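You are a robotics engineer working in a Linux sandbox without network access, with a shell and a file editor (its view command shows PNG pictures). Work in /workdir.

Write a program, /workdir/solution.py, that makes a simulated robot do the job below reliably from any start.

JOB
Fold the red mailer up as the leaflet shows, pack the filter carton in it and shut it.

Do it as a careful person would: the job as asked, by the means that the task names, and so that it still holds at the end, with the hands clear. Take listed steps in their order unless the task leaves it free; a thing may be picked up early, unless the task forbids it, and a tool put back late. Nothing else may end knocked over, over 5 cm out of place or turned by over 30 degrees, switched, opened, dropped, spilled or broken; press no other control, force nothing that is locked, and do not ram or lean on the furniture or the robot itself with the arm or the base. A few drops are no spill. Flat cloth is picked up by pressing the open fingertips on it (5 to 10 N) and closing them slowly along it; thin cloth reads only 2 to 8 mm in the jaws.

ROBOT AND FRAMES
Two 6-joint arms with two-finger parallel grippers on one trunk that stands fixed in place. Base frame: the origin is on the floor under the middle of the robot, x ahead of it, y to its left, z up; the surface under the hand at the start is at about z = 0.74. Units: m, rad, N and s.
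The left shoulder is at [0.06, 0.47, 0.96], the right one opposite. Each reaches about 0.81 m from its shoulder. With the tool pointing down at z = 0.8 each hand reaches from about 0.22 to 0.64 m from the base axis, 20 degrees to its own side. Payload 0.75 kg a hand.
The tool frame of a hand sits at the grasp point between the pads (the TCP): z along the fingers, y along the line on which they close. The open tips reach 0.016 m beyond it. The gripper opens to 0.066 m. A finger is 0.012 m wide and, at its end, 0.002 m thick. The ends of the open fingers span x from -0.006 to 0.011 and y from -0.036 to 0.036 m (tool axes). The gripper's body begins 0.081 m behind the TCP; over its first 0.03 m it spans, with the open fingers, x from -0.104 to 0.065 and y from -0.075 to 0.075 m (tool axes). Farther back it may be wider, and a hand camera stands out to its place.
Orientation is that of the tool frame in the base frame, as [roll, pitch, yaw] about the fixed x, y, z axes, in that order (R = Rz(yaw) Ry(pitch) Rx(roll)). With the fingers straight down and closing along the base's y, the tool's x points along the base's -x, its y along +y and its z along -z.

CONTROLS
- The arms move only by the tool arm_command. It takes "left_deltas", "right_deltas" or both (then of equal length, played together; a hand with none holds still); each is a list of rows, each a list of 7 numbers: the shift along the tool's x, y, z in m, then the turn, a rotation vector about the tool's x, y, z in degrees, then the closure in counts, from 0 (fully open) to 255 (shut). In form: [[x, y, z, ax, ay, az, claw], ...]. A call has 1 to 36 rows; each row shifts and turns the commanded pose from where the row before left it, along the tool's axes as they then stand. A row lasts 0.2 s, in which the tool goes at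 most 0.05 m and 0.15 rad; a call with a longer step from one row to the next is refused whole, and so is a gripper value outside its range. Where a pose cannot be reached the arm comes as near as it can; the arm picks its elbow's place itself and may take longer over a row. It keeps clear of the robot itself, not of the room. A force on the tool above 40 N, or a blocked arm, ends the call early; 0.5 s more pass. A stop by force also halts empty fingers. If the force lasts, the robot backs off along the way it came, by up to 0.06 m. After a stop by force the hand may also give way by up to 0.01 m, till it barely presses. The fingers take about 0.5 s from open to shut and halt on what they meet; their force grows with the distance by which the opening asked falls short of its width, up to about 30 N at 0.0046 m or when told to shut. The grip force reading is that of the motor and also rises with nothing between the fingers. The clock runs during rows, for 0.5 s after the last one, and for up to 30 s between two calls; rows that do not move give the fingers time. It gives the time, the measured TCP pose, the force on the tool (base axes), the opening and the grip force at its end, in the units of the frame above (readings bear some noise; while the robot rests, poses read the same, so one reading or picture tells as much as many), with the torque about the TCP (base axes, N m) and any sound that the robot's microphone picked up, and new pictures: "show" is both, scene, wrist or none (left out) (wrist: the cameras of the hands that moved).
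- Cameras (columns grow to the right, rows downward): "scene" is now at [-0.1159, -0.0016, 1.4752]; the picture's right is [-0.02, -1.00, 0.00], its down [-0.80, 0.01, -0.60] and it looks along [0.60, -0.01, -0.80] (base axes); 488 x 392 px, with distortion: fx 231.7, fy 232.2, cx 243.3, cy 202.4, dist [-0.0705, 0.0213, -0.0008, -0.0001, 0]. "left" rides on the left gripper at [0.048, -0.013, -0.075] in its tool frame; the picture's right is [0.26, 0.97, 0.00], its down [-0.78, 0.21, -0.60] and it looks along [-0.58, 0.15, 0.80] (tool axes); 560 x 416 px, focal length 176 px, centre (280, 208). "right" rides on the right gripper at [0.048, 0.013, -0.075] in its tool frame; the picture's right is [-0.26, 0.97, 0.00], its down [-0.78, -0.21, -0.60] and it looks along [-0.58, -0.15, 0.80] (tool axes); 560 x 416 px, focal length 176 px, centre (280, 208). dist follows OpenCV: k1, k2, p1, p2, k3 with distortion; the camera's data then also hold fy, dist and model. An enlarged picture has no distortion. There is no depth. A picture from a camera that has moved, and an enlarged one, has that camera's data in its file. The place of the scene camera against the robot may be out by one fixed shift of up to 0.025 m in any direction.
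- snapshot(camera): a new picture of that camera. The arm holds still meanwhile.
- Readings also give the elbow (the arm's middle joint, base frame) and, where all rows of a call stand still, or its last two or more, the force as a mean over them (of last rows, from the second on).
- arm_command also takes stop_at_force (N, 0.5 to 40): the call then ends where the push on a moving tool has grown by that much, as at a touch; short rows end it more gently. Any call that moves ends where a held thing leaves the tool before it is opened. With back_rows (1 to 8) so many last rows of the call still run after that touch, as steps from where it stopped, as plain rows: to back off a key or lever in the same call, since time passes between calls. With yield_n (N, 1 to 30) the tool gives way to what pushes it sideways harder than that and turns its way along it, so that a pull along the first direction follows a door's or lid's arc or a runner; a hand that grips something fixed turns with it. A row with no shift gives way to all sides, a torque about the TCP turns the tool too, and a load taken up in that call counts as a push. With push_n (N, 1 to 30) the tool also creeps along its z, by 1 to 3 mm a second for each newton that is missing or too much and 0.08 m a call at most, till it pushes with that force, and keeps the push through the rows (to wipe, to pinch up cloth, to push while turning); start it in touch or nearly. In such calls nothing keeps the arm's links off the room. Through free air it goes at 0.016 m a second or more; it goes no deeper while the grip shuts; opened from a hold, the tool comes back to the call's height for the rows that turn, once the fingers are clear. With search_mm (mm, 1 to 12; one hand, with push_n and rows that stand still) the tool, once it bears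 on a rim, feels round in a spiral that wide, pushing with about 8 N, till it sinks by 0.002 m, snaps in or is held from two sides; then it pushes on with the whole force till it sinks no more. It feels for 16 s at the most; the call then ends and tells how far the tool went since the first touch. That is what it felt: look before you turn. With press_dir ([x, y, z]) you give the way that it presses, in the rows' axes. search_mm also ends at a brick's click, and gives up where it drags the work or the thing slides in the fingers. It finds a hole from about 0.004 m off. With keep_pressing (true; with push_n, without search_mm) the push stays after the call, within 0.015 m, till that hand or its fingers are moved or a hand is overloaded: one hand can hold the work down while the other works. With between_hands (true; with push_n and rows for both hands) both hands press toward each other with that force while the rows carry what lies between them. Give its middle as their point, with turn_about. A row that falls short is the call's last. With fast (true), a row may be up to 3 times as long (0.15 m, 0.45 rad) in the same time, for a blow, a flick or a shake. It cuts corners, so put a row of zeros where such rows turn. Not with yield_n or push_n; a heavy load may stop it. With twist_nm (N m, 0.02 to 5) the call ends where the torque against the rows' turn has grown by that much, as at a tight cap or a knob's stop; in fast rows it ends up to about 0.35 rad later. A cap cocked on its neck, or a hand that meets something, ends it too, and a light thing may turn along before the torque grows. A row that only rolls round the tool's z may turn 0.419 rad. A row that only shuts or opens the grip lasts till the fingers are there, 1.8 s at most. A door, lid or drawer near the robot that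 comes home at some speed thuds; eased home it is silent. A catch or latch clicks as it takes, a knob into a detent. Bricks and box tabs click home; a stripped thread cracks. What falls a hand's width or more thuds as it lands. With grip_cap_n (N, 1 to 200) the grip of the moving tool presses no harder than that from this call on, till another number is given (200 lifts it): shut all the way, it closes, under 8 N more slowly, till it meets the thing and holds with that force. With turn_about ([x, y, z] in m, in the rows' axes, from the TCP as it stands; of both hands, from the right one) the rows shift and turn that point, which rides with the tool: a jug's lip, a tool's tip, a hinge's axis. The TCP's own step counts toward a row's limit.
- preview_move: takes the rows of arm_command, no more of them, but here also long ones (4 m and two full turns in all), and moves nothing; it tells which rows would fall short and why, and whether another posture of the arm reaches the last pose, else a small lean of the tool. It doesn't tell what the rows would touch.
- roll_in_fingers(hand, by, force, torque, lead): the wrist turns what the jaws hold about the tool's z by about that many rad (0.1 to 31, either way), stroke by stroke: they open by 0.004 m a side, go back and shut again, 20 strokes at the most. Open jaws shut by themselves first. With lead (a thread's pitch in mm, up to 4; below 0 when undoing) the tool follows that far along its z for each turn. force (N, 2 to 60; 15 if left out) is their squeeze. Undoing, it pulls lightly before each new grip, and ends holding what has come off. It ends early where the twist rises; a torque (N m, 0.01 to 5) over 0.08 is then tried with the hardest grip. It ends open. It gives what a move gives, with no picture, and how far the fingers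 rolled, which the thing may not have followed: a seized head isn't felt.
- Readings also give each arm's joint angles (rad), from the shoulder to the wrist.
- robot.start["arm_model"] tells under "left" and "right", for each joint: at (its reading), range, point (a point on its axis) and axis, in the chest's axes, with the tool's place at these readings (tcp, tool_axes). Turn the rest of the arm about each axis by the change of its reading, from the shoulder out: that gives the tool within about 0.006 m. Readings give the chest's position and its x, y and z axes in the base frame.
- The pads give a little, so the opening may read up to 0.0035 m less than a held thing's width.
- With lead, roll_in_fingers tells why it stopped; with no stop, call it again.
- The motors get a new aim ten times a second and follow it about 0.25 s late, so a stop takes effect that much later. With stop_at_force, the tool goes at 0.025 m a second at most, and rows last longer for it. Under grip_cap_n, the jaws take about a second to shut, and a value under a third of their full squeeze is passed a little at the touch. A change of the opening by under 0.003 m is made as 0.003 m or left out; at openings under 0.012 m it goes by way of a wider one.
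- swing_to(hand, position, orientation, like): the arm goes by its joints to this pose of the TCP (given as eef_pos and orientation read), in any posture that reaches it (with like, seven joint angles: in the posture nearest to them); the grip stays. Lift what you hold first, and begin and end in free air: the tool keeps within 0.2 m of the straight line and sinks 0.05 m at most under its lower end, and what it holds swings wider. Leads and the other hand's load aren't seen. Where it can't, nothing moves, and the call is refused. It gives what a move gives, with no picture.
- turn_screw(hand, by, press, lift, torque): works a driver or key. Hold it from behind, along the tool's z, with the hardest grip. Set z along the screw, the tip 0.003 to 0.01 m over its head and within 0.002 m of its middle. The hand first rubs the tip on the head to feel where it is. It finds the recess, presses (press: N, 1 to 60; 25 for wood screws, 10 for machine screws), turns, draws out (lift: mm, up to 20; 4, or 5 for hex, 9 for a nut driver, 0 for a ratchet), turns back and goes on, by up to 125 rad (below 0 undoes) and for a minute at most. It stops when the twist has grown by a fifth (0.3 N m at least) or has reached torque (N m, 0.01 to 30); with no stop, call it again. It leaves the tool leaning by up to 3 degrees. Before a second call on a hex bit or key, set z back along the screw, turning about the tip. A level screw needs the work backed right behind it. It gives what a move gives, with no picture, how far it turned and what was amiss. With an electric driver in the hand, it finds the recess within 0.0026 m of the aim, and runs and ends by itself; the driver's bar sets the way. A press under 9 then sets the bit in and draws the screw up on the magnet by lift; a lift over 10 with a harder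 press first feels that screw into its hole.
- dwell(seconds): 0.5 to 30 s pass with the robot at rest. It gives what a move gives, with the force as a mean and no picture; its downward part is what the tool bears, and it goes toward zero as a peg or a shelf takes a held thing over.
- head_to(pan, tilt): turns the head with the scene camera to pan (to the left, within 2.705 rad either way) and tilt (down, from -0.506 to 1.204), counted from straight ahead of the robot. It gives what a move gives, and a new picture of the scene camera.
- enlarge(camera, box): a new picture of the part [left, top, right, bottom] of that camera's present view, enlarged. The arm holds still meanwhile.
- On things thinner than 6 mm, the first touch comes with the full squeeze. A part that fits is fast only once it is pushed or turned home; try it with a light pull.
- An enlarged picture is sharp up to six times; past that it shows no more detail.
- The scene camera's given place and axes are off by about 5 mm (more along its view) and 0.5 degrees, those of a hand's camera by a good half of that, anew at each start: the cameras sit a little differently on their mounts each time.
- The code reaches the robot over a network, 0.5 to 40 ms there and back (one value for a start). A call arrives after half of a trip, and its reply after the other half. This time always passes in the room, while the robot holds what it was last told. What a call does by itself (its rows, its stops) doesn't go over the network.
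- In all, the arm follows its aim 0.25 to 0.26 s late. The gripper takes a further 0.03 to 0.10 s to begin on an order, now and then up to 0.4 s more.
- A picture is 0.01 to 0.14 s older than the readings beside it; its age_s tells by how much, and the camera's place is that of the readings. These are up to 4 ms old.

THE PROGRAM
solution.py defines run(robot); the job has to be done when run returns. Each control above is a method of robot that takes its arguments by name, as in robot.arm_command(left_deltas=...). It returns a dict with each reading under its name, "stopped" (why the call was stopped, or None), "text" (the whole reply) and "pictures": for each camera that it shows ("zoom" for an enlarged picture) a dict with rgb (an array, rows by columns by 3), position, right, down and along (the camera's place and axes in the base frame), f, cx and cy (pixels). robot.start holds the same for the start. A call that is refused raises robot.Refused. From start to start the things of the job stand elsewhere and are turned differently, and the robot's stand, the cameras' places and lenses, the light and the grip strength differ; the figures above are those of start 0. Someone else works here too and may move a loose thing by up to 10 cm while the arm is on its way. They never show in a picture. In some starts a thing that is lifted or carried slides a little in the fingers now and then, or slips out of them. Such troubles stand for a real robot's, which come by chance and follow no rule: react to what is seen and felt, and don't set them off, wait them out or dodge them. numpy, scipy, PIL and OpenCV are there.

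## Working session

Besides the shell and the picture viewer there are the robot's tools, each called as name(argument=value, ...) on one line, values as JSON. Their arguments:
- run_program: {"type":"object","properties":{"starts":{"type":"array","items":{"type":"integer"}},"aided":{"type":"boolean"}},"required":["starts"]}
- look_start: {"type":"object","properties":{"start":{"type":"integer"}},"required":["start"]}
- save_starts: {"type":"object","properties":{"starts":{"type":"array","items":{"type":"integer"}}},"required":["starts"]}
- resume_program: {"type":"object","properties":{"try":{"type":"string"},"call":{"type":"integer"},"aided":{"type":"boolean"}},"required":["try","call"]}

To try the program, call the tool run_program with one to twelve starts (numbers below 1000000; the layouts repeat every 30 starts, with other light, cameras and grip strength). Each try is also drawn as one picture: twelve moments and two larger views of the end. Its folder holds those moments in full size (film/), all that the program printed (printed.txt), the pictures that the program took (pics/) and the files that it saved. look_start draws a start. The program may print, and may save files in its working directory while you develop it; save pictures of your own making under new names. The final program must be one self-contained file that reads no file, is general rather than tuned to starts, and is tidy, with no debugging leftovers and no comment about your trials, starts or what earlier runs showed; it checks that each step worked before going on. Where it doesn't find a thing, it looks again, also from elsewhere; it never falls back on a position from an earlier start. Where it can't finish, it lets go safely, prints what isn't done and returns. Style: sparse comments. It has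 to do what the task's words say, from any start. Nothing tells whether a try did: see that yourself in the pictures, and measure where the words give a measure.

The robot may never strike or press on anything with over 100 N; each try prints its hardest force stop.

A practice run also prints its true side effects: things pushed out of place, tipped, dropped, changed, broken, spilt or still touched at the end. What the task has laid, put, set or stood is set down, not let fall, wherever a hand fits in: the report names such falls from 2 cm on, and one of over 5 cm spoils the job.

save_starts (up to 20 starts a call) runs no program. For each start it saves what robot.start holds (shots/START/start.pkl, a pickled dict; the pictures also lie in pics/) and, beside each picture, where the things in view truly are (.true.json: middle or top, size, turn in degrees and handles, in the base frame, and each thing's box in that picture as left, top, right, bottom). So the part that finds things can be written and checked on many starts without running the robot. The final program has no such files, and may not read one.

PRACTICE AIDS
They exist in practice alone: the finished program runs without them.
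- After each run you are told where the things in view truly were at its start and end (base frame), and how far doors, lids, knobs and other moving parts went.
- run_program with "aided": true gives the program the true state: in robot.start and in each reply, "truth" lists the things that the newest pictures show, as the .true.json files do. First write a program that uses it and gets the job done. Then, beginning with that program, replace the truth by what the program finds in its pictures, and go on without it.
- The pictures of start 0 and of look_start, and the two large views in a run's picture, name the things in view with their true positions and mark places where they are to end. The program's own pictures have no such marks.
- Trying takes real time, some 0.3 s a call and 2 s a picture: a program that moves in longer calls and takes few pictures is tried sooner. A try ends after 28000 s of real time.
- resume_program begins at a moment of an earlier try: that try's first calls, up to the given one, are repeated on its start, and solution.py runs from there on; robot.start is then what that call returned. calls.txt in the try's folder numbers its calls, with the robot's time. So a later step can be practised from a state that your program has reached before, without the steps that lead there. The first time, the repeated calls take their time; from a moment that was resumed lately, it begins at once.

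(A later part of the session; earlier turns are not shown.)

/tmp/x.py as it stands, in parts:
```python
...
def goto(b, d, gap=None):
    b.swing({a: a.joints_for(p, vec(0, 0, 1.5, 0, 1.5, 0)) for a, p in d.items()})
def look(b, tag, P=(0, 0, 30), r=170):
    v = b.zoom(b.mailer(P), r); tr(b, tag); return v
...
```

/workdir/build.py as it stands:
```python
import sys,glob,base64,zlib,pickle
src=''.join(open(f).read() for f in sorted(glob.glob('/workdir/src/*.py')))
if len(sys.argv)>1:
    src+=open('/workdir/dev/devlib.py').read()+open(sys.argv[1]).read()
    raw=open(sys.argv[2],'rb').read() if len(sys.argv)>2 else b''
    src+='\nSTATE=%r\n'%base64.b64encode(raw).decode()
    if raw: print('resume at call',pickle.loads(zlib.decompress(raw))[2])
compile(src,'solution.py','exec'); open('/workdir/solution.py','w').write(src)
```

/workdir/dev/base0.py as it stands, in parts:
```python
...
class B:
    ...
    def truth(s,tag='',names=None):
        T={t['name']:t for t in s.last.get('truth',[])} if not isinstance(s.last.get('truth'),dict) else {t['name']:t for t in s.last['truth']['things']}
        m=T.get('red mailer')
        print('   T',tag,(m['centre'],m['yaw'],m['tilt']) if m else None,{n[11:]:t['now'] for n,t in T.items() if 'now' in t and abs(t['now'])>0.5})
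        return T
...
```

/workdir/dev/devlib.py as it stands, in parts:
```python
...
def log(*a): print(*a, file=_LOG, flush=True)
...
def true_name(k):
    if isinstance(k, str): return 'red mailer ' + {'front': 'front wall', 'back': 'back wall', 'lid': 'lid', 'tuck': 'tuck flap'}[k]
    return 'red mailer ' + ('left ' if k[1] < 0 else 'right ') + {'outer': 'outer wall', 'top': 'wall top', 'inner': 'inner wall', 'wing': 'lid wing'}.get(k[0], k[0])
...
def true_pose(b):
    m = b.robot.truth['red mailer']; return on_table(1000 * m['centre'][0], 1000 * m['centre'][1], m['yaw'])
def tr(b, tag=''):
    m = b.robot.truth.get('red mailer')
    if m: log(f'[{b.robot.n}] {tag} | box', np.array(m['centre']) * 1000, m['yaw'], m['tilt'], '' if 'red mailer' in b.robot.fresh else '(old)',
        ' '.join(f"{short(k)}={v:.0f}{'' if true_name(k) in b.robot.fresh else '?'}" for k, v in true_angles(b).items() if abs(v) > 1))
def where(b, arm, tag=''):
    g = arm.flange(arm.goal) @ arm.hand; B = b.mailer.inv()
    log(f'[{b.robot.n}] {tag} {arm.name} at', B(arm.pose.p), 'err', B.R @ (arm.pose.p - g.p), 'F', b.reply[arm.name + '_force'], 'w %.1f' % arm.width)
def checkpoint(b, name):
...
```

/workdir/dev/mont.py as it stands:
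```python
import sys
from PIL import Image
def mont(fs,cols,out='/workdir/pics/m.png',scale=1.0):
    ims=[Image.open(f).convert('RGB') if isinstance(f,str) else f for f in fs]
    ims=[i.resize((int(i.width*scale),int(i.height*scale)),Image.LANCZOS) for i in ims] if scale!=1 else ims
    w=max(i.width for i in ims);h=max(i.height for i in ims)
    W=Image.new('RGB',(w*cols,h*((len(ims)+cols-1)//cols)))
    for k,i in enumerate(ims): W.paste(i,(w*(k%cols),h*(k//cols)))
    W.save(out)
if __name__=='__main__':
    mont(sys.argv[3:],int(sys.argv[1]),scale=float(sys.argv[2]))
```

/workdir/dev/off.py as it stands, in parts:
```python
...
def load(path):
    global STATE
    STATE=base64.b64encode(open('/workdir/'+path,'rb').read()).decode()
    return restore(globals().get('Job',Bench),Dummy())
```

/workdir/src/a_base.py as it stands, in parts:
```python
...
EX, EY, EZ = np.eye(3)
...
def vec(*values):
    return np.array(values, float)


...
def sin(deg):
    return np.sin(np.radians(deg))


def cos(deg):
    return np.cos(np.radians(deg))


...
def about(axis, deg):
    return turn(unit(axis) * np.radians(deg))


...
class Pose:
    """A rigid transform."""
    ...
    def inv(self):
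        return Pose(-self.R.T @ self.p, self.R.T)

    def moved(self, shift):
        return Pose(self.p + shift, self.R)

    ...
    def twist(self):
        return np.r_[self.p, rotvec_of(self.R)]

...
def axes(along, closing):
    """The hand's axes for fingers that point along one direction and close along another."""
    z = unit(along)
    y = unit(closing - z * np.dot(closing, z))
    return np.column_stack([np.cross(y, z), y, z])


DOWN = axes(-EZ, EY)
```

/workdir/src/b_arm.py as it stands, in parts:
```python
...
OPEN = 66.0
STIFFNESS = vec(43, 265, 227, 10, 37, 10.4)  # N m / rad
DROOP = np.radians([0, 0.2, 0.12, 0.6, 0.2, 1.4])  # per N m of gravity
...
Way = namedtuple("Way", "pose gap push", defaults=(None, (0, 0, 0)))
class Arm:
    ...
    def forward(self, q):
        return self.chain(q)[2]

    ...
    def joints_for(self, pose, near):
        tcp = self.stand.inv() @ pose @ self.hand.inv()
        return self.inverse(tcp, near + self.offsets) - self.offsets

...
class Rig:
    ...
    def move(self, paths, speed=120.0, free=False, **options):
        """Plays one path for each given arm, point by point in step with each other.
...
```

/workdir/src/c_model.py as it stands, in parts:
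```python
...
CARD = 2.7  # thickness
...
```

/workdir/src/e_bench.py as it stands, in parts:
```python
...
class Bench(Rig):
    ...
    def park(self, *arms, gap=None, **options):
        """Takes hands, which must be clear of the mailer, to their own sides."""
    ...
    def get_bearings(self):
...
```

resume_program(try="008_start19", call=29, aided=true)

```text
start 19: the program ran to its end; ended at 123 s after 54 calls; force stops 0; side effects: none; picture: runs/014_start19/film.png
truly, at the start (base frame, m): red mailer middle [0.371, -0.014, 0.741], turned -3.0 degrees; filter carton middle [0.377, -0.326, 0.754], turned 134.0 degrees; red mailer inside top [0.372, -0.01, 0.743], turned -3.0 degrees; red mailer back wall middle [0.375, 0.065, 0.741], turned to -0.0 degrees (shut 90.0, open 0.0); red mailer lid middle [0.379, 0.141, 0.741], turned to -0.0 degrees (shut 90.0, open 0.0); red mailer left back ear middle [0.268, 0.068, 0.741], turned to 0.0 degrees (shut 90.0, open 0.0); red mailer left lid wing middle [0.283, 0.146, 0.741], turned to 0.0 degrees (shut 90.0, open 0.0); red mailer left outer wall middle [0.257, -0.008, 0.741], turned to -0.0 degrees (shut 90.0, open 0.0); red mailer right back ear middle [0.482, 0.058, 0.741], turned to 0.0 degrees (shut 90.0, open 0.0); red mailer right lid wing middle [0.475, 0.137, 0.741], turned to 0.0 degrees (shut 90.0, open 0.0); red mailer tuck flap middle [0.383, 0.213, 0.741], turned to -0.0 degrees (shut 90.0, open 0.0); red mailer left wall top middle [0.227, -0.006, 0.741], turned to -0.0 degrees (shut 90.0, open 0.0); red mailer right outer wall middle [0.486, -0.019, 0.741], turned to -0.0 degrees (shut 90.0, open 0.0); red mailer front wall middle [0.368, -0.091, 0.741], turned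 to 0.0 degrees (shut 90.0, open 0.0); red mailer left inner wall middle [0.198, -0.005, 0.741], turned to -0.0 degrees (shut 90.0, open 0.0); red mailer left front ear middle [0.26, -0.085, 0.741], turned to -0.0 degrees (shut 90.0, open 0.0)
truly, at the end (base frame, m): red mailer middle [0.371, -0.014, 0.742], turned -3.0 degrees; filter carton middle [0.377, -0.326, 0.754], turned 134.0 degrees; red mailer inside top [0.371, -0.01, 0.743], turned -3.0 degrees; red mailer lid middle [0.378, 0.14, 0.742], turned to -0.0 degrees (shut 90.0, open 0.0); red mailer tuck flap middle [0.382, 0.212, 0.742], turned to 0.1 degrees (shut 90.0, open 0.0); red mailer left lid wing middle [0.282, 0.145, 0.742], turned to 0.1 degrees (shut 90.0, open 0.0); red mailer left front ear middle [0.26, -0.086, 0.742], turned to 0.0 degrees (shut 90.0, open 0.0); red mailer front wall middle [0.368, -0.092, 0.742], turned to -0.0 degrees (shut 90.0, open 0.0); red mailer back wall middle [0.375, 0.064, 0.742], turned to 0.0 degrees (shut 90.0, open 0.0); red mailer right lid wing middle [0.474, 0.136, 0.742], turned to 0.0 degrees (shut 90.0, open 0.0); red mailer left back ear middle [0.268, 0.067, 0.742], turned to 0.1 degrees (shut 90.0, open 0.0); red mailer left outer wall middle [0.256, -0.009, 0.742], turned to 0.0 degrees (shut 90.0, open 0.0); red mailer right back ear middle [0.482, 0.057, 0.742], turned to 0.0 degrees (shut 90.0, open 0.0); red mailer left wall top middle [0.226, -0.008, 0.742], turned to -0.0 degrees (shut 90.0, open 0.0); red mailer right front ear middle [0.475, -0.096, 0.742], turned to 0.0 degrees (shut 90.0, open 0.0); red mailer left inner wall middle [0.197, -0.006, 0.742], turned to -0.0 degrees (shut 90.0, open 0.0)
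truly, parts that move: red mailer back wall turns from 90 (shut) to 0 (open) degrees: -0 at the start, -0 to -0 on the way, 0 at the end; red mailer lid turns from 90 (shut) to 0 (open) degrees: -0 at the start, -0 to -0 on the way, -0 at the end; red mailer left back ear turns from 90 (shut) to 0 (open) degrees: 0 at the start, 0 to 0.1 on the way, 0.1 at the end; red mailer left lid wing turns from 90 (shut) to 0 (open) degrees: 0 at the start, 0 to 0.1 on the way, 0.1 at the end; red mailer left outer wall turns from 90 (shut) to 0 (open) degrees: -0 at the start, -0 to -0 on the way, 0 at the end; red mailer right back ear turns from 90 (shut) to 0 (open) degrees: 0 at the start, 0 to 0 on the way, 0 at the end; red mailer right lid wing turns from 90 (shut) to 0 (open) degrees: 0 at the start, 0 to 0 on the way, 0 at the end; red mailer tuck flap turns from 90 (shut) to 0 (open) degrees: -0 at the start, -0 to 0.1 on the way, 0.1 at the end
```

```bash
cd /workdir; D=$(ls -d runs/* | tail -1); cat $D/log.txt; cat > /tmp/a.py <<E
import pickle,numpy as np
np.set_printoptions(precision=2,suppress=True,linewidth=220)
d=pickle.load(open('$D/id.pkl','rb'))
for tag,name,aim,q,goal,dr,push,tau,F,(droop,play),p in d[:50]:
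    if name=='right': print(tag[0],push.astype(int),'e',np.degrees(aim-q),'tau',tau,'F',F,'p',p.round(1))
for name in ('left','right'):
  for half in (d[:50],d[50:]):
    E=np.array([x[2]-x[3] for x in half if x[1]==name]); T=np.array([x[7] for x in half if x[1]==name])
    if len(E): print(name,[ (round(np.polyfit(E[:,j],-T[:,j],1)[0]), round(np.corrcoef(E[:,j],-T[:,j])[0,1],2)) for j in range(6)])
E
python3 /tmp/a.py
```

```text
done: calls 83 real 136
f [0 0 0] e [ 0.07 -0.08  0.01  0.11 -0.14 -0.29] tau [-0.43 -0.64 -0.88 -0.   -0.27 -0.03] F [2.  0.4 1.2] p [ 306.6 -169.1  770.1]
f [0 0 0] e [ 0.01 -0.08 -0.01  0.52 -0.37 -0.64] tau [-0.26 -0.57 -0.73 -0.01 -0.19 -0.03] F [1.5 0.5 1.1] p [ 305.5 -169.8  754.9]
f [0 0 0] e [ 0.08 -2.14 -0.06 -0.49  0.22  0.48] tau [-0.09  0.34 -1.07  0.06 -0.68 -0.02] F [ 2.4  2.7 -2.9] p [ 305.9 -169.6  763.8]
f [0 0 0] e [ 0.15 -2.12 -0.87 -0.67  0.35  0.64] tau [-0.06  1.48  0.9  -0.1  -0.04  0.02] F [-0.2 -0.2 -4.1] p [ 306.5 -169.1  779. ]
f [0 0 0] e [ 0.01 -0.03  0.07  0.57 -0.17 -0.64] tau [-0.07 -0.86 -0.68  0.05 -0.05 -0.03] F [0.7 0.3 2.1] p [ 307.  -168.9  760.8]
f [0 0 0] e [-0.12 -0.19 -0.62  0.42 -0.45 -0.65] tau [ 0.22 -0.23  0.92 -0.09  0.59 -0.02] F [-2.1 -2.   2.4] p [ 305.4 -167.8  748. ]
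p [0 0 0] e [-0.1  -0.02 -0.61  0.68 -0.47 -0.83] tau [ 0.4  -0.22  0.66 -0.    0.52  0.01] F [-2. -1.  2.] p [ 306.3 -167.9  742.1]
p [ 0  0 -2] e [ 0.   -0.08 -0.52 -0.02 -0.24 -0.31] tau [ 0.57 -0.98  0.05  0.12  0.39  0.  ] F [-2.1 -0.3  3.3] p [ 306.9 -168.4  740.7]
p [ 0  0 -4] e [-0.03  0.07 -0.38 -0.29 -0.12  0.37] tau [ 0.26 -1.31  1.2  -0.13  0.78 -0.04] F [-3.9 -3.9  6.3] p [ 307.2 -168.1  740.7]
p [ 0  0 -6] e [-0.    0.22 -0.24 -0.59 -0.24  0.33] tau [ 0.47 -2.18  0.27  0.06  0.63 -0.01] F [-3.5 -2.4  7.7] p [ 307.1 -168.1  740.7]
p [ 1  0 -6] e [-0.4   0.16 -0.3  -0.66 -0.57  0.35] tau [ 1.42 -2.67 -0.18  0.26  1.02 -0.01] F [-4.5 -0.1  9. ] p [ 307.2 -168.1  740.6]
p [ 2  0 -6] e [-0.83  0.1  -0.32 -0.33 -0.95 -0.35] tau [ 2.71 -4.15 -1.08  0.64  1.4   0.04] F [-6.6  2.6 12.6] p [ 307.2 -168.2  740.5]
p [ 0  0 -6] e [-0.03  0.22 -0.25 -0.42 -0.12  0.19] tau [-0.16 -3.89 -1.9   0.26  0.05  0.04] F [ 0.3 -0.4 10.5] p [ 307.3 -168.2  740.6]
p [-1  0 -6] e [ 0.42  0.23 -0.15 -0.56  0.11  0.68] tau [-1.06 -4.33 -1.44 -0.01  0.03 -0.04] F [ 0.8 -3.8 12.7] p [ 307.2 -168.1  740.6]
p [-2  0 -6] e [ 0.77  0.32 -0.12 -0.3   0.56  0.17] tau [-1.7  -4.47 -3.15  0.23 -0.92  0.09] F [ 4.6 -1.  10.3] p [ 307.1 -168.2  740.7]
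p [ 0  0 -6] e [-0.01  0.22 -0.25 -0.61 -0.18  0.72] tau [ 0.24 -2.11 -0.08  0.07  0.38  0.01] F [-2.4 -1.9  6.9] p [ 307.2 -168.1  740.7]
p [ 0  1 -6] e [ 0.26  0.17 -0.28  0.24 -0.24 -0.24] tau [-0.25 -3.48 -0.86  0.11  0.28  0.01] F [-1.2 -2.6 10.5] p [ 307.2 -168.1  740.6]
p [ 0  2 -6] e [ 0.59  0.04 -0.32 -0.05 -0.22  0.48] tau [-0.18 -1.01 -0.05 -0.1   0.11 -0.09] F [-0.4 -1.6  3.3] p [ 307.3 -167.3  740.4]
p [ 0  0 -6] e [-0.12  0.1  -0.04 -0.12 -0.26 -0.29] tau [ 0.6  -4.72 -2.28  0.55  0.33  0.13] F [-1.3  1.  12.6] p [ 307.2 -167.4  740.4]
p [ 0 -1 -6] e [-0.43  0.13  0.02 -0.78 -0.18  0.4 ] tau [ 0.86 -3.46 -0.95  0.29  0.66  0.01] F [-2.9 -0.3 10.4] p [ 307.3 -167.4  740.4]
p [ 0 -2 -6] e [-0.76  0.19  0.08 -1.2  -0.14  0.36] tau [ 2.35 -4.32 -2.57  0.72  0.51  0.04] F [-3.7  5.1 10.5] p [ 307.2 -167.3  740.5]
p [ 0  0 -6] e [-0.08  0.08 -0.05 -0.5  -0.28  0.4 ] tau [ 0.28 -3.15 -0.32  0.09  0.57 -0.02] F [-2.8 -2.5 10.2] p [ 307.3 -167.2  740.4]
p [ 0  0 -4] e [-0.13 -0.07 -0.13  0.2  -0.28 -0.3 ] tau [ 1.53 -2.38 -0.14  0.25  0.83 -0.03] F [-4.8  0.2  7.7] p [ 307.2 -167.3  740.4]
p [ 0  0 -2] e [-0.05 -0.27 -0.26 -0.23 -0.26  0.49] tau [ 0.18 -1.47  1.06 -0.15  0.88 -0.06] F [-3.3 -3.9  6.9] p [ 307.5 -167.   740.4]
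p [0 0 0] e [-0.04 -0.45 -0.34  0.1  -0.32  0.24] tau [ 1.09 -2.04  0.73  0.09  0.99 -0.02] F [-5.3 -2.2  7.9] p [ 307.5 -167.   740.4]
left [(151, np.float64(0.95)), (114, np.float64(0.68)), (332, np.float64(0.85)), (31, np.float64(0.71)), (67, np.float64(0.88)), (1, np.float64(0.11))]
left [(165, np.float64(0.92)), (146, np.float64(0.76)), (149, np.float64(0.73)), (17, np.float64(0.51)), (104, np.float64(0.85)), (3, np.float64(0.39))]
right [(142, np.float64(0.9)), (102, np.float64(0.65)), (179, np.float64(0.63)), (11, np.float64(0.39)), (81, np.float64(0.78)), (1, np.float64(0.15))]
right [(153, np.float64(0.94)), (158, np.float64(0.81)), (113, np.float64(0.46)), (41, np.float64(0.75)), (74, np.float64(0.84)), (8, np.float64(0.56))]
```

```bash
cd /workdir; sed -i 's/^STIFFNESS = vec(43, 265, 227, 10, 37, 10.4)/STIFFNESS = vec(150, 330, 280, 30, 90, 15)/' src/b_arm.py; ls runs/011_start19/pics/*.png; python3 dev/mont.py 2 1.3 runs/011_start19/pics/057_zoom.png runs/011_start19/pics/070_zoom.png runs/011_start19/pics/090_zoom.png runs/011_start19/pics/094_zoom.png
```

```text
runs/011_start19/pics/041_zoom.png
runs/011_start19/pics/046_zoom.png
runs/011_start19/pics/052_zoom.png
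runs/011_start19/pics/063_zoom.png
runs/011_start19/pics/076_zoom.png
runs/011_start19/pics/082_zoom.png
runs/011_start19/pics/088_zoom.png
runs/011_start19/pics/093_zoom.png
runs/011_start19/pics/098_zoom.png
runs/011_start19/pics/103_zoom.png
runs/011_start19/pics/108_zoom.png
runs/011_start19/pics/113_zoom.png
runs/011_start19/pics/118_zoom.png
runs/011_start19/pics/124_zoom.pngTraceback (most recent call last):
  File "/workdir/dev/mont.py", line 11, in <module>
    mont(sys.argv[3:],int(sys.argv[1]),scale=float(sys.argv[2]))
    ~~~~^^^^^^^^^^^^^^^^^^^^^^^^^^^^^^^^^^^^^^^^^^^^^^^^^^^^^^^^
  File "/workdir/dev/mont.py", line 4, in mont
    ims=[Image.open(f).convert('RGB') if isinstance(f,str) else f for f in fs]
         ~~~~~~~~~~^^^
    fp = builtins.open(filename, "rb")
FileNotFoundError: [Errno 2] No such file or directory: 'runs/011_start19/pics/057_zoom.png'
```

View /workdir/pics/m.png

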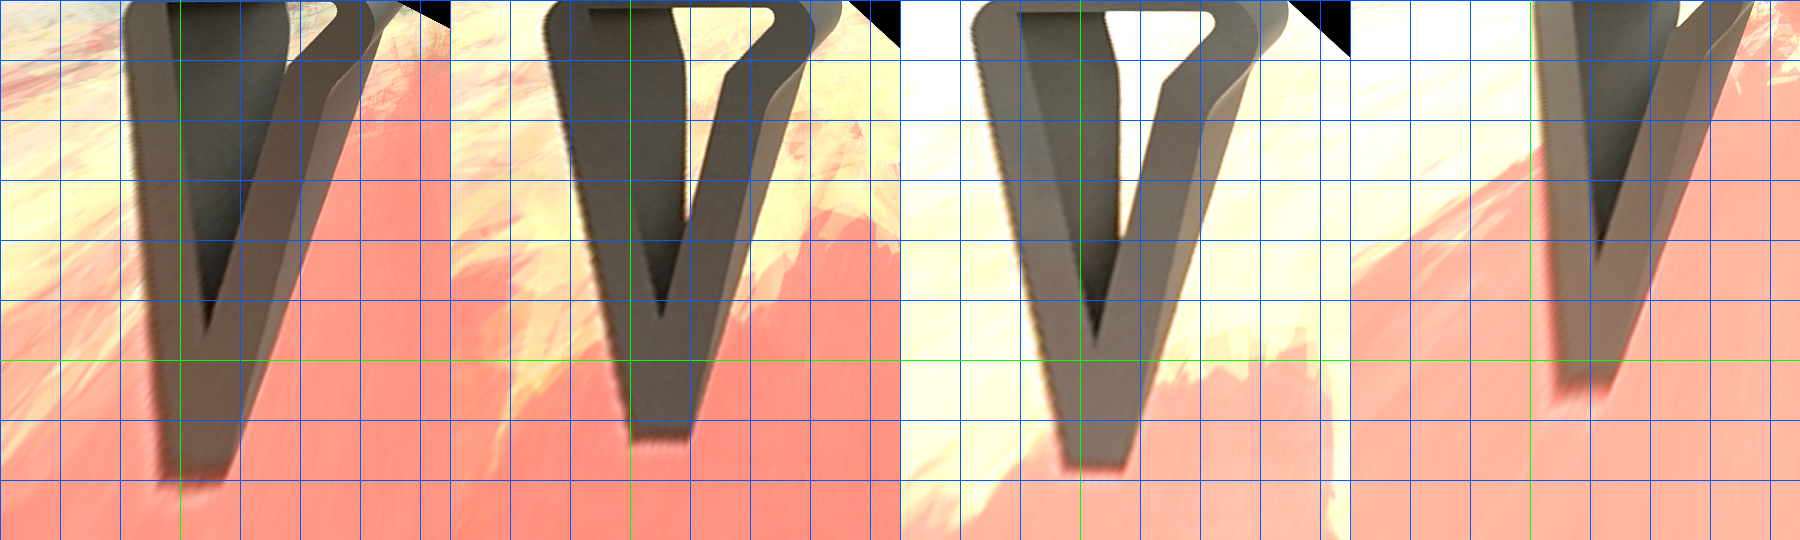

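```bash
cd /workdir; python3 dev/mont.py 2 1.0 runs/011_start19/pics/{063,088,118,124}_zoom.png; python3 -c "
from PIL import Image; print(Image.open('/workdir/runs/011_start19/pics/063_zoom.png').size)"
```

```text
(488, 392)
```

View /workdir/pics/m.png

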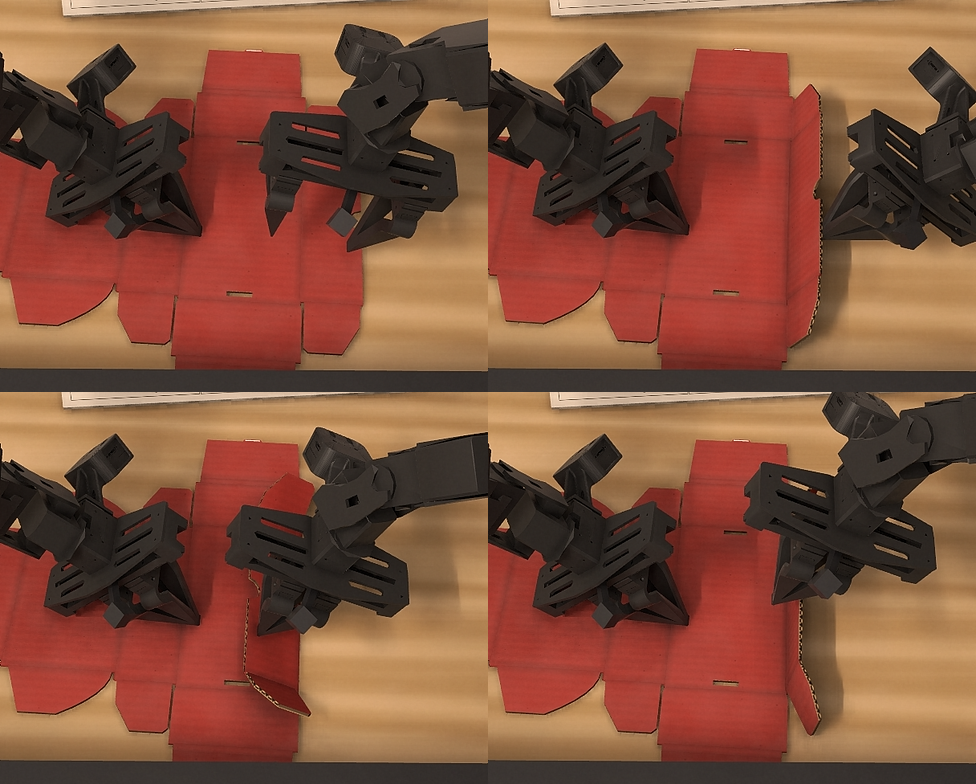

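```bash
cd /workdir; cat > /tmp/a.py <<'E'
import json,glob
for s in range(30):
    t=json.load(open(glob.glob(f'/workdir/shots/{s}/pics/*scene*.true.json')[0]))['things']
    d={x['name']:x for x in t}
    m=d['red mailer']; c=d.get('filter carton',{})
    print(s,m['centre'][:2],m['yaw'],c.get('centre'),c.get('yaw'))
E
python3 /tmp/a.py; cat dev/x1.py; cat > dev/x1.py <<'E'
def experiment(b):
    b.get_bearings(); tr(b); log(b.mailer.p, b.mailer.yaw, b.left.quality, b.right.quality)
    checkpoint(b, 'cal')
E
python3 build.py dev/x1.py
```

```text
0 [0.32, -0.027] -107.0 [0.503, -0.26, 0.754] -161.0
1 [0.376, 0.095] 138.0 [0.298, -0.257, 0.754] 150.0
2 [0.416, -0.071] -38.0 [0.428, -0.268, 0.754] 60.0
3 [0.337, 0.02] -112.0 [0.383, -0.232, 0.754] -70.0
4 [0.347, 0.029] -82.0 [0.44, -0.258, 0.754] 113.0
5 [0.376, -0.019] -75.0 [0.416, -0.303, 0.754] -129.0
6 [0.428, -0.032] -26.0 [0.343, -0.255, 0.754] 91.0
7 [0.309, -0.033] -100.0 [0.472, -0.268, 0.754] -114.0
8 [0.337, 0.039] -110.0 [0.409, -0.227, 0.754] 76.0
9 [0.4, -0.072] 54.0 [0.502, -0.257, 0.754] 96.0
10 [0.38, 0.038] -65.0 [0.49, -0.276, 0.754] -47.0
11 [0.344, -0.007] -95.0 [0.462, -0.269, 0.754] 82.0
12 [0.387, -0.052] -101.0 [0.524, -0.291, 0.754] 148.0
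13 [0.401, -0.014] 135.0 [0.397, -0.32, 0.754] 63.0
14 [0.335, -0.039] -98.0 [0.474, -0.262, 0.754] 90.0
15 [0.34, -0.021] -110.0 [0.438, -0.249, 0.754] -47.0
16 [0.411, -0.02] -26.0 [0.45, -0.255, 0.754] 43.0
17 [0.332, -0.039] -86.0 [0.472, -0.243, 0.754] 105.0
18 [0.42, -0.112] -16.0 [0.345, -0.288, 0.754] 39.0
19 [0.371, -0.014] -3.0 [0.377, -0.326, 0.754] 134.0
20 [0.345, 0.039] -62.0 [0.338, -0.258, 0.754] 122.0
21 [0.325, -0.069] -21.0 [0.437, -0.262, 0.754] 25.0
22 [0.335, -0.034] -96.0 [0.509, -0.244, 0.754] 13.0
23 [0.382, -0.058] -128.0 [0.345, -0.266, 0.754] -50.0
24 [0.358, 0.003] -129.0 [0.398, -0.262, 0.754] -91.0
25 [0.428, -0.05] 38.0 [0.335, -0.271, 0.754] 117.0
26 [0.325, -0.025] -65.0 [0.275, -0.254, 0.754] 85.0
27 [0.283, -0.037] -95.0 [0.522, -0.243, 0.754] 6.0
28 [0.363, 0.016] -129.0 [0.54, -0.277, 0.754] -123.0
29 [0.345, 0.012] -97.0 [0.407, -0.276, 0.754] -113.0
def experiment(b):
    b.get_bearings()
    tr(b); log('mailer', b.mailer.p, b.mailer.yaw, 'eye', (b.scene.told.inv() @ b.eye).twist()[:3])
    for a in b.arms: log(a.name, a.quality, np.degrees(a.offsets), a.stand(b.mailer.p) - b.mailer.p, a.hand.p)
    checkpoint(b, 'cal')
    for a in b.arms:
        for (x, y, lean) in ((0, 0, 20), (-50, 30, 40), (60, -20, 10), (0, 120, 30)):
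            P = b.mailer((x, y, 0)); R = about(EX, a.sign * lean) @ DOWN
            b.move({a: [Way(Pose(P + EZ * 60, R), 0)]}, 150, free=True); where(b, a, 'far')
            b.move({a: [Way(Pose(P + EZ * 12, R), 0)]}, 60, free=True); where(b, a, 'near')
            b.settle([a]); where(b, a, 'settled')
            b.move({a: [Way(Pose(P + EZ * CARD, R), 0, (0, 0, -4))]}, 30); where(b, a, 'touch4')
            b.move({a: [Way(Pose(P + EZ * CARD, R), 0, (0, 0, -10))]}, 30); where(b, a, 'touch10')
            if x == 0 and y == 0: b.zoom(P, 60); b.robot.snapshot(camera=a.name)
            b.move({a: [Way(Pose(P + EZ * 40, R), 0)]}, 80, free=True); where(b, a, 'up')
        b.park(a); tr(b)
```

run_program(starts=[11], aided=true)

```text
start 11: the program ran to its end; ended at 69 s after 29 calls; force stops 0; side effects: none; picture: runs/015_start11/film.png
truly, at the start (base frame, m): red mailer middle [0.344, -0.007, 0.741], turned -95.0 degrees; filter carton middle [0.462, -0.269, 0.754], turned 82.0 degrees; red mailer inside top [0.348, -0.007, 0.743], turned -95.0 degrees; red mailer left outer wall middle [0.354, 0.108, 0.741], turned to -0.0 degrees (shut 90.0, open 0.0); red mailer left wall top middle [0.356, 0.138, 0.741], turned to -0.0 degrees (shut 90.0, open 0.0); red mailer left front ear middle [0.277, 0.107, 0.741], turned to -0.0 degrees (shut 90.0, open 0.0); red mailer left inner wall middle [0.359, 0.167, 0.741], turned to -0.0 degrees (shut 90.0, open 0.0); red mailer left back ear middle [0.429, 0.094, 0.741], turned to 0.0 degrees (shut 90.0, open 0.0); red mailer front wall middle [0.266, 0.0, 0.741], turned to 0.0 degrees (shut 90.0, open 0.0); red mailer back wall middle [0.422, -0.013, 0.741], turned to -0.0 degrees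 (shut 90.0, open 0.0); red mailer right inner wall middle [0.329, -0.18, 0.741], turned to -0.0 degrees (shut 90.0, open 0.0); red mailer left lid wing middle [0.507, 0.076, 0.741], turned to 0.0 degrees (shut 90.0, open 0.0); red mailer right wall top middle [0.331, -0.151, 0.741], turned to -0.0 degrees (shut 90.0, open 0.0); red mailer lid middle [0.498, -0.02, 0.741], turned to -0.0 degrees (shut 90.0, open 0.0); red mailer right back ear middle [0.411, -0.12, 0.741], turned to 0.0 degrees (shut 90.0, open 0.0); red mailer right outer wall middle [0.334, -0.121, 0.741], turned to -0.0 degrees (shut 90.0, open 0.0)
truly, at the end (base frame, m): red mailer middle [0.344, -0.007, 0.741], turned -95.0 degrees; filter carton middle [0.462, -0.269, 0.754], turned 82.0 degrees; red mailer inside top [0.348, -0.007, 0.743], turned -95.0 degrees; red mailer right inner wall middle [0.329, -0.18, 0.741], turned to -0.0 degrees (shut 90.0, open 0.0); red mailer left inner wall middle [0.359, 0.167, 0.741], turned to -0.0 degrees (shut 90.0, open 0.0); hair towel middle [0.326, 0.476, 0.763], its own corners [[0.306, 0.467, 0.745], [0.432, 0.379, 0.748], [0.417, 0.56, 0.745], [0.215, 0.612, 0.745]], 33% lying open; red mailer right wall top middle [0.331, -0.151, 0.741], turned to -0.0 degrees (shut 90.0, open 0.0); red mailer left wall top middle [0.356, 0.138, 0.741], turned to -0.0 degrees (shut 90.0, open 0.0); red mailer right outer wall middle [0.334, -0.121, 0.741], turned to -0.0 degrees (shut 90.0, open 0.0); red mailer left front ear middle [0.277, 0.107, 0.741], turned to -0.0 degrees (shut 90.0, open 0.0); red mailer left outer wall middle [0.354, 0.108, 0.741], turned to -0.0 degrees (shut 90.0, open 0.0); red mailer right front ear middle [0.258, -0.107, 0.741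], turned to -0.0 degrees (shut 90.0, open 0.0); red mailer right back ear middle [0.411, -0.12, 0.741], turned to 0.0 degrees (shut 90.0, open 0.0); red mailer left back ear middle [0.429, 0.094, 0.741], turned to 0.0 degrees (shut 90.0, open 0.0); red mailer right lid wing middle [0.49, -0.116, 0.741], turned to 0.0 degrees (shut 90.0, open 0.0); red mailer left lid wing middle [0.507, 0.076, 0.741], turned to 0.0 degrees (shut 90.0, open 0.0)
truly, parts that move: red mailer left outer wall turns from 90 (shut) to 0 (open) degrees: -0 at the start, -0 to -0 on the way, -0 at the end; red mailer left wall top turns from 90 (shut) to 0 (open) degrees: -0 at the start, -0 to -0 on the way, -0 at the end; red mailer left front ear turns from 90 (shut) to 0 (open) degrees: -0 at the start, -0 to -0 on the way, -0 at the end; red mailer left inner wall turns from 90 (shut) to 0 (open) degrees: -0 at the start, -0 to -0 on the way, -0 at the end; red mailer left back ear turns from 90 (shut) to 0 (open) degrees: 0 at the start, 0 to 0 on the way, 0 at the end; red mailer front wall turns from 90 (shut) to 0 (open) degrees: 0 at the start, 0 to 0 on the way, 0 at the end; red mailer back wall turns from 90 (shut) to 0 (open) degrees: -0 at the start, -0 to -0 on the way, -0 at the end; red mailer right inner wall turns from 90 (shut) to 0 (open) degrees: -0 at the start, -0 to -0 on the way, -0 at the end
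```

```bash
cd /workdir; D=$(ls -d runs/* | tail -1); echo $D; cat $D/log.txt
```

```text
runs/015_start11
[29]  | box [344.  -7. 741.] -95.0 0  
[347.   -0.4 740. ] -95.52092861937 [2.5 1.5 1.3 1.6 0.8 0.8 1.3 1.7 2. ] [3.9 1.7 2.2 1.1 1.3 1.1 1.8 1.4 1.9]
== checkpoint cal at call 29, t=67.9
done: calls 29 real 81
```

```bash
cd /workdir; cat >> dev/xlib.py <<'E'
def ang(b, k): return b.robot.truth[true_name(k)]['now']
def sync(b):
    """take the mailer's pose from the truth (shifted into my frame)"""
    t = true_pose(b)
    if not hasattr(b, 'shift'): b.shift = b.mailer @ t.inv()
    b.mailer = b.shift @ t
def flip_for(b, arm, R, P):
    best = []
    for f in (1, -1):
        q = arm.joints_for(b.mailer @ Pose(P, R @ np.diag([f, f, 1])), vec(0, 0, 1.5, 0, 1.5, 0))
        best.append((abs(q[5]), f))
    return min(best)[1]
def pinch(b, arm, key, C, out, length, top=55, cap=5, P=10, f=None, quiet=False):
    C, out = vec(*C, 0), vec(*out, 0)
    c = lambda a: out * cos(a) + EZ * sin(a)
    R = lambda a: axes(out * sin(a) - EZ * cos(a), c(a))
    f = f or flip_for(b, arm, R(0), C)
    def at(point, a, across): return b.mailer @ Pose(point - across * c(a), R(a) @ np.diag([f, f, 1]))
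    O = lambda s, z, a: at(C + out * s + EZ * z, a, 32)
    arm.gap = 64
    goto(b, {arm: O(length + 6, 70, -8)})
    b.move({arm: [Way(O(length + 6, 12, -8))]}, 60, free=True)
    b.move({arm: [Way(O(length + 6, 1, -8)), Way(O(length + 6, 1, -8), None, (0, 0, -2))]}, 25); where(b, arm, 'touch')
    b.move({arm: [Way(O(length - 1, 1, -8), None, b.mailer.R @ (-2 * out - 2 * EZ)), Way(O(length - 1, 1, -2.4), None, (0, 0, -P))]}, 20); where(b, arm, 'pressed'); tr(b)
    b.move({arm: [Way(O(length - 1, 1, -2.4), 0, (0, 0, -P))]}, 20, grip_cap_n=cap); where(b, arm, 'closed G=%.1f' % b.reply[arm.name + '_gripper_force'])
    gap = min(arm.width, 64); back = gap - length
    I = C + out * (length - 1 - 32 - gap / 2) + EZ * (CARD + 1)
    for th in range(10, top + 1, 10):
        ways = []
        for t in (th - 5, th):
            a = np.degrees(np.arctan2(length * sin(t) - CARD, length * cos(t) + back)); g = np.hypot(length * sin(t), length * cos(t) + back)
            ways.append(Way(at(I - 2 * out, a, -g / 2 - 2), 0, (0, 0, -P)))
        b.move({arm: ways}, 40); where(b, arm, '%d a=%.1f G=%.1f' % (th, ang(b, key), b.reply[arm.name + '_gripper_force']))
    look(b, 'top')
    p = ways[-1].pose
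    b.move({arm: [Way(p, 66), Way(p, 66), Way(p, 66), Way(p, 66), Way(p.moved(-p.R[:, 2] * 30 + b.mailer.R @ out * 3), 66), Way(p.moved(-p.R[:, 2] * 30 + EZ * 50))]}, 60, grip_cap_n=200); tr(b, 'released')
    b.park(arm); look(b, 'end'); sync(b)
E
cat > dev/x5.py <<'E'
def experiment(b):
    L, R = b.left, b.right
    sync(b)
    pinch(b, R, 'front', (45, -51.5), (0, -1), 53, 60, 5, 12)
    pinch(b, L, ('inner', -1), (-148.2, -25), (-1, 0), 51.1, 60, 3, 8)
    pinch(b, R, ('inner', 1), (148.2, -25), (1, 0), 51.1, 60, 8, 12)
    pinch(b, R, 'back', (93, 51.5), (0, 1), 50.3, 60, 8, 15)
E
cat dev/xlib.py dev/x5.py > /tmp/x.py; python3 build.py /tmp/x.py runs/015_start11/ck_cal.pkl
```

```text
resume at call 29
```

resume_program(try="015_start11", call=29, aided=true)

```text
start 11: the program ran to its end; ended at 75 s after 3 calls; force stops 0; side effects: none; picture: runs/016_start11/film.png
truly, at the start (base frame, m): red mailer middle [0.344, -0.007, 0.741], turned -95.0 degrees; filter carton middle [0.462, -0.269, 0.754], turned 82.0 degrees; red mailer inside top [0.348, -0.007, 0.743], turned -95.0 degrees; red mailer left outer wall middle [0.354, 0.108, 0.741], turned to -0.0 degrees (shut 90.0, open 0.0); red mailer left wall top middle [0.356, 0.138, 0.741], turned to -0.0 degrees (shut 90.0, open 0.0); red mailer left front ear middle [0.277, 0.107, 0.741], turned to -0.0 degrees (shut 90.0, open 0.0); red mailer left inner wall middle [0.359, 0.167, 0.741], turned to -0.0 degrees (shut 90.0, open 0.0); red mailer left back ear middle [0.429, 0.094, 0.741], turned to 0.0 degrees (shut 90.0, open 0.0); red mailer front wall middle [0.266, 0.0, 0.741], turned to 0.0 degrees (shut 90.0, open 0.0); red mailer back wall middle [0.422, -0.013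, 0.741], turned to -0.0 degrees (shut 90.0, open 0.0); red mailer right inner wall middle [0.329, -0.18, 0.741], turned to -0.0 degrees (shut 90.0, open 0.0); red mailer left lid wing middle [0.507, 0.076, 0.741], turned to 0.0 degrees (shut 90.0, open 0.0); red mailer right wall top middle [0.331, -0.151, 0.741], turned to -0.0 degrees (shut 90.0, open 0.0); red mailer lid middle [0.498, -0.02, 0.741], turned to -0.0 degrees (shut 90.0, open 0.0); red mailer right back ear middle [0.411, -0.12, 0.741], turned to 0.0 degrees (shut 90.0, open 0.0); red mailer right outer wall middle [0.334, -0.121, 0.741], turned to -0.0 degrees (shut 90.0, open 0.0)
truly, at the end (base frame, m): red mailer middle [0.344, -0.007, 0.741], turned -95.0 degrees; filter carton middle [0.462, -0.269, 0.754], turned 82.0 degrees; red mailer inside top [0.348, -0.007, 0.743], turned -95.0 degrees; red mailer front wall middle [0.266, 0.0, 0.741], turned to 0.0 degrees (shut 90.0, open 0.0); red mailer right front ear middle [0.258, -0.107, 0.741], turned to -0.0 degrees (shut 90.0, open 0.0); red mailer right outer wall middle [0.334, -0.121, 0.741], turned to -0.0 degrees (shut 90.0, open 0.0); red mailer right wall top middle [0.331, -0.151, 0.741], turned to -0.0 degrees (shut 90.0, open 0.0); red mailer left front ear middle [0.277, 0.107, 0.741], turned to -0.0 degrees (shut 90.0, open 0.0); red mailer right inner wall middle [0.329, -0.18, 0.741], turned to -0.0 degrees (shut 90.0, open 0.0); red mailer back wall middle [0.422, -0.013, 0.741], turned to -0.0 degrees (shut 90.0, open 0.0); red mailer right back ear middle [0.411, -0.12, 0.741], turned to 0.0 degrees (shut 90.0, open 0.0); red mailer left outer wall middle [0.354, 0.108, 0.741], turned to -0.0 degrees (shut 90.0, open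 0.0); red mailer left wall top middle [0.356, 0.138, 0.741], turned to -0.0 degrees (shut 90.0, open 0.0); red mailer left back ear middle [0.429, 0.094, 0.741], turned to 0.0 degrees (shut 90.0, open 0.0); red mailer left inner wall middle [0.359, 0.167, 0.741], turned to -0.0 degrees (shut 90.0, open 0.0); red mailer lid middle [0.498, -0.02, 0.741], turned to -0.0 degrees (shut 90.0, open 0.0)
truly, parts that move: red mailer left outer wall turns from 90 (shut) to 0 (open) degrees: -0 at the start, -0 to -0 on the way, -0 at the end; red mailer left wall top turns from 90 (shut) to 0 (open) degrees: -0 at the start, -0 to -0 on the way, -0 at the end; red mailer left front ear turns from 90 (shut) to 0 (open) degrees: -0 at the start, -0 to -0 on the way, -0 at the end; red mailer left inner wall turns from 90 (shut) to 0 (open) degrees: -0 at the start, -0 to -0 on the way, -0 at the end; red mailer left back ear turns from 90 (shut) to 0 (open) degrees: 0 at the start, 0 to 0 on the way, 0 at the end; red mailer front wall turns from 90 (shut) to 0 (open) degrees: 0 at the start, 0 to 0 on the way, 0 at the end; red mailer back wall turns from 90 (shut) to 0 (open) degrees: -0 at the start, -0 to -0 on the way, -0 at the end; red mailer right inner wall turns from 90 (shut) to 0 (open) degrees: -0 at the start, -0 to -0 on the way, -0 at the end
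EXC
```

```bash
cd /workdir; D=$(ls -d runs/* | tail -1); echo $D; cat $D/log.txt
```

```text
runs/016_start11
Traceback (most recent call last):
  File "solution.py", line 770, in run
    try: experiment(b)
         ~~~~~~~~~~^^^
  File "solution.py", line 840, in experiment
    pinch(b, R, 'front', (45, -51.5), (0, -1), 53, 60, 5, 12)
    ~~~~~^^^^^^^^^^^^^^^^^^^^^^^^^^^^^^^^^^^^^^^^^^^^^^^^^^^^
  File "solution.py", line 822, in pinch
    b.move({arm: [Way(O(length + 6, 1, -8)), Way(O(length + 6, 1, -8), None, (0, 0, -2))]}, 25); where(b, arm, 'touch')
    ~~~~~~^^^^^^^^^^^^^^^^^^^^^^^^^^^^^^^^^^^^^^^^^^^^^^^^^^^^^^^^^^^^^^^^^^^^^^^^^^^^^^^^^^^^^
  File "solution.py", line 257, in move
    return self.play(steps, free, lead=speed < 100, **options)
           ~~~~~~~~~^^^^^^^^^^^^^^^^^^^^^^^^^^^^^^^^^^^^^^^^^^
  File "solution.py", line 293, in play
    self.send(rows, options)
    ~~~~~~~~~^^^^^^^^^^^^^^^
  File "solution.py", line 323, in send
    raise Stopped(reply["stopped"] or short[0])
<run_path>.Stopped: right hand out of reach, approached as far as the arm can: row 1 (row 1: the arm would meet the robot's body; short by 0.005 m and 0.0 rad)

done: calls 32 real 5
```

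```bash
cd /workdir; cat > dev/x6.py <<'E'
def experiment(b):
    L, R = b.left, b.right
    def ask(arm, tcp):
        t = (arm.forward(arm.aim).inv() @ tcp).twist()
        r = b.robot.preview_move(**{arm.name + '_deltas': [[*map(float, t[:3] / 1000), *map(float, np.degrees(t[3:])), 0]]})
        return r
    r = ask(R, Pose((200, -50, 750), DOWN)); log(r['text'][:600], list(r))
    r = ask(R, Pose((300, -50, 760), DOWN)); log(r['text'][:600])
    import re
    def short(arm, tcp):
        s = ask(arm, tcp)['text']; m = re.search(r'short by ([\d.]+) m and ([\d.]+)', s)
        return '-' if not m else ('B' if 'body' in s else 'R') + '%d' % (1000 * float(m.group(1)))
    for name, Rm in (('down', DOWN), ('down90', about(EZ, 90) @ DOWN), ('right45', about(EX, 45) @ DOWN), ('robot30', about(EY, -30) @ about(EZ, 90) @ DOWN)):
        for z in (752, 800):
            for y in (-50, -200):
                log(name, z, y, [(x, short(R, Pose((x, y, z), Rm))) for x in (180, 200, 220, 240, 260, 290)])
E
cat dev/xlib.py dev/x6.py > /tmp/x.py; python3 build.py /tmp/x.py runs/015_start11/ck_cal.pkl
```

```text
resume at call 29
```

resume_program(try="015_start11", call=29, aided=true)

```text
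start 11: the program ran to its end; ended at 70 s after 98 calls; force stops 0; side effects: none; picture: runs/017_start11/film.png
truly, at the start (base frame, m): red mailer middle [0.344, -0.007, 0.741], turned -95.0 degrees; filter carton middle [0.462, -0.269, 0.754], turned 82.0 degrees; red mailer inside top [0.348, -0.007, 0.743], turned -95.0 degrees; red mailer left outer wall middle [0.354, 0.108, 0.741], turned to -0.0 degrees (shut 90.0, open 0.0); red mailer left wall top middle [0.356, 0.138, 0.741], turned to -0.0 degrees (shut 90.0, open 0.0); red mailer left front ear middle [0.277, 0.107, 0.741], turned to -0.0 degrees (shut 90.0, open 0.0); red mailer left inner wall middle [0.359, 0.167, 0.741], turned to -0.0 degrees (shut 90.0, open 0.0); red mailer left back ear middle [0.429, 0.094, 0.741], turned to 0.0 degrees (shut 90.0, open 0.0); red mailer front wall middle [0.266, 0.0, 0.741], turned to 0.0 degrees (shut 90.0, open 0.0); red mailer back wall middle [0.422, -0.013, 0.741], turned to -0.0 degrees (shut 90.0, open 0.0); red mailer right inner wall middle [0.329, -0.18, 0.741], turned to -0.0 degrees (shut 90.0, open 0.0); red mailer left lid wing middle [0.507, 0.076, 0.741], turned to 0.0 degrees (shut 90.0, open 0.0); red mailer right wall top middle [0.331, -0.151, 0.741], turned to -0.0 degrees (shut 90.0, open 0.0); red mailer lid middle [0.498, -0.02, 0.741], turned to -0.0 degrees (shut 90.0, open 0.0); red mailer right back ear middle [0.411, -0.12, 0.741], turned to 0.0 degrees (shut 90.0, open 0.0); red mailer right outer wall middle [0.334, -0.121, 0.741], turned to -0.0 degrees (shut 90.0, open 0.0)
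truly, at the end (base frame, m): red mailer middle [0.344, -0.007, 0.741], turned -95.0 degrees; filter carton middle [0.462, -0.269, 0.754], turned 82.0 degrees; red mailer inside top [0.348, -0.007, 0.743], turned -95.0 degrees; red mailer right inner wall middle [0.329, -0.18, 0.741], turned to -0.0 degrees (shut 90.0, open 0.0); red mailer left inner wall middle [0.359, 0.167, 0.741], turned to -0.0 degrees (shut 90.0, open 0.0); hair towel middle [0.326, 0.476, 0.763], its own corners [[0.306, 0.467, 0.745], [0.432, 0.379, 0.748], [0.417, 0.56, 0.745], [0.215, 0.612, 0.745]], 33% lying open; red mailer right wall top middle [0.331, -0.151, 0.741], turned to -0.0 degrees (shut 90.0, open 0.0); red mailer left wall top middle [0.356, 0.138, 0.741], turned to -0.0 degrees (shut 90.0, open 0.0); red mailer right outer wall middle [0.334, -0.121, 0.741], turned to -0.0 degrees (shut 90.0, open 0.0); red mailer left front ear middle [0.277, 0.107, 0.741], turned to -0.0 degrees (shut 90.0, open 0.0); red mailer left outer wall middle [0.354, 0.108, 0.741], turned to -0.0 degrees (shut 90.0, open 0.0); red mailer right front ear middle [0.258, -0.107, 0.741], turned to -0.0 degrees (shut 90.0, open 0.0); red mailer right back ear middle [0.411, -0.12, 0.741], turned to 0.0 degrees (shut 90.0, open 0.0); red mailer left back ear middle [0.429, 0.094, 0.741], turned to 0.0 degrees (shut 90.0, open 0.0); red mailer right lid wing middle [0.49, -0.116, 0.741], turned to 0.0 degrees (shut 90.0, open 0.0); red mailer left lid wing middle [0.507, 0.076, 0.741], turned to 0.0 degrees (shut 90.0, open 0.0)
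truly, parts that move: red mailer left outer wall turns from 90 (shut) to 0 (open) degrees: -0 at the start, -0 to -0 on the way, -0 at the end; red mailer left wall top turns from 90 (shut) to 0 (open) degrees: -0 at the start, -0 to -0 on the way, -0 at the end; red mailer left front ear turns from 90 (shut) to 0 (open) degrees: -0 at the start, -0 to -0 on the way, -0 at the end; red mailer left inner wall turns from 90 (shut) to 0 (open) degrees: -0 at the start, -0 to -0 on the way, -0 at the end; red mailer left back ear turns from 90 (shut) to 0 (open) degrees: 0 at the start, 0 to 0 on the way, 0 at the end; red mailer front wall turns from 90 (shut) to 0 (open) degrees: 0 at the start, 0 to 0 on the way, 0 at the end; red mailer back wall turns from 90 (shut) to 0 (open) degrees: -0 at the start, -0 to -0 on the way, -0 at the end; red mailer right inner wall turns from 90 (shut) to 0 (open) degrees: -0 at the start, -0 to -0 on the way, -0 at the end
```

```bash
cd /workdir; D=$(ls -d runs/* | tail -1); echo $D; cat $D/log.txt
```

```text
runs/017_start11
right hand would fall short: row 1 (row 1: the arm would meet the robot's body; short by 0.027 m and 0.0 rad; no clear posture reaches the last pose from here; it does with the tool turned by [0.0, 0.524, 0.0] rad about the base axes) ['stopped', 'text', 'right hand would fall short', 'truth', 'pictures']
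every row is in reach
down 752 -50 [(180, 'B64'), (200, 'B24'), (220, 'B24'), (240, 'B3'), (260, '-'), (290, '-')]
down 752 -200 [(180, 'B50'), (200, 'B19'), (220, 'B18'), (240, '-'), (260, '-'), (290, '-')]
down 800 -50 [(180, 'B31'), (200, '-'), (220, '-'), (240, '-'), (260, '-'), (290, '-')]
down 800 -200 [(180, 'B24'), (200, '-'), (220, '-'), (240, '-'), (260, '-'), (290, '-')]
down90 752 -50 [(180, 'B123'), (200, 'B102'), (220, 'B76'), (240, 'B18'), (260, '-'), (290, '-')]
down90 752 -200 [(180, 'B96'), (200, 'B78'), (220, 'B58'), (240, 'B14'), (260, '-'), (290, '-')]
down90 800 -50 [(180, 'B94'), (200, 'B67'), (220, 'B33'), (240, '-'), (260, '-'), (290, '-')]
down90 800 -200 [(180, 'B69'), (200, 'B48'), (220, 'B24'), (240, '-'), (260, '-'), (290, '-')]
right45 752 -50 [(180, 'B72'), (200, 'B41'), (220, 'B40'), (240, 'B8'), (260, '-'), (290, '-')]
right45 752 -200 [(180, 'B56'), (200, 'B31'), (220, 'B31'), (240, 'B4'), (260, '-'), (290, '-')]
right45 800 -50 [(180, 'B63'), (200, 'B14'), (220, '-'), (240, '-'), (260, '-'), (290, '-')]
right45 800 -200 [(180, 'B46'), (200, 'B10'), (220, '-'), (240, '-'), (260, '-'), (290, '-')]
robot30 752 -50 [(180, 'B138'), (200, 'B125'), (220, 'B111'), (240, 'B95'), (260, 'B75'), (290, 'B23')]
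robot30 752 -200 [(180, 'B107'), (200, 'B96'), (220, 'B84'), (240, 'B71'), (260, 'B56'), (290, 'B20')]
robot30 800 -50 [(180, 'B98'), (200, 'B82'), (220, 'B67'), (240, 'B49'), (260, 'B15'), (290, '-')]
robot30 800 -200 [(180, 'B71'), (200, 'B59'), (220, 'B47'), (240, 'B34'), (260, 'B11'), (290, '-')]
done: calls 127 real 18
```

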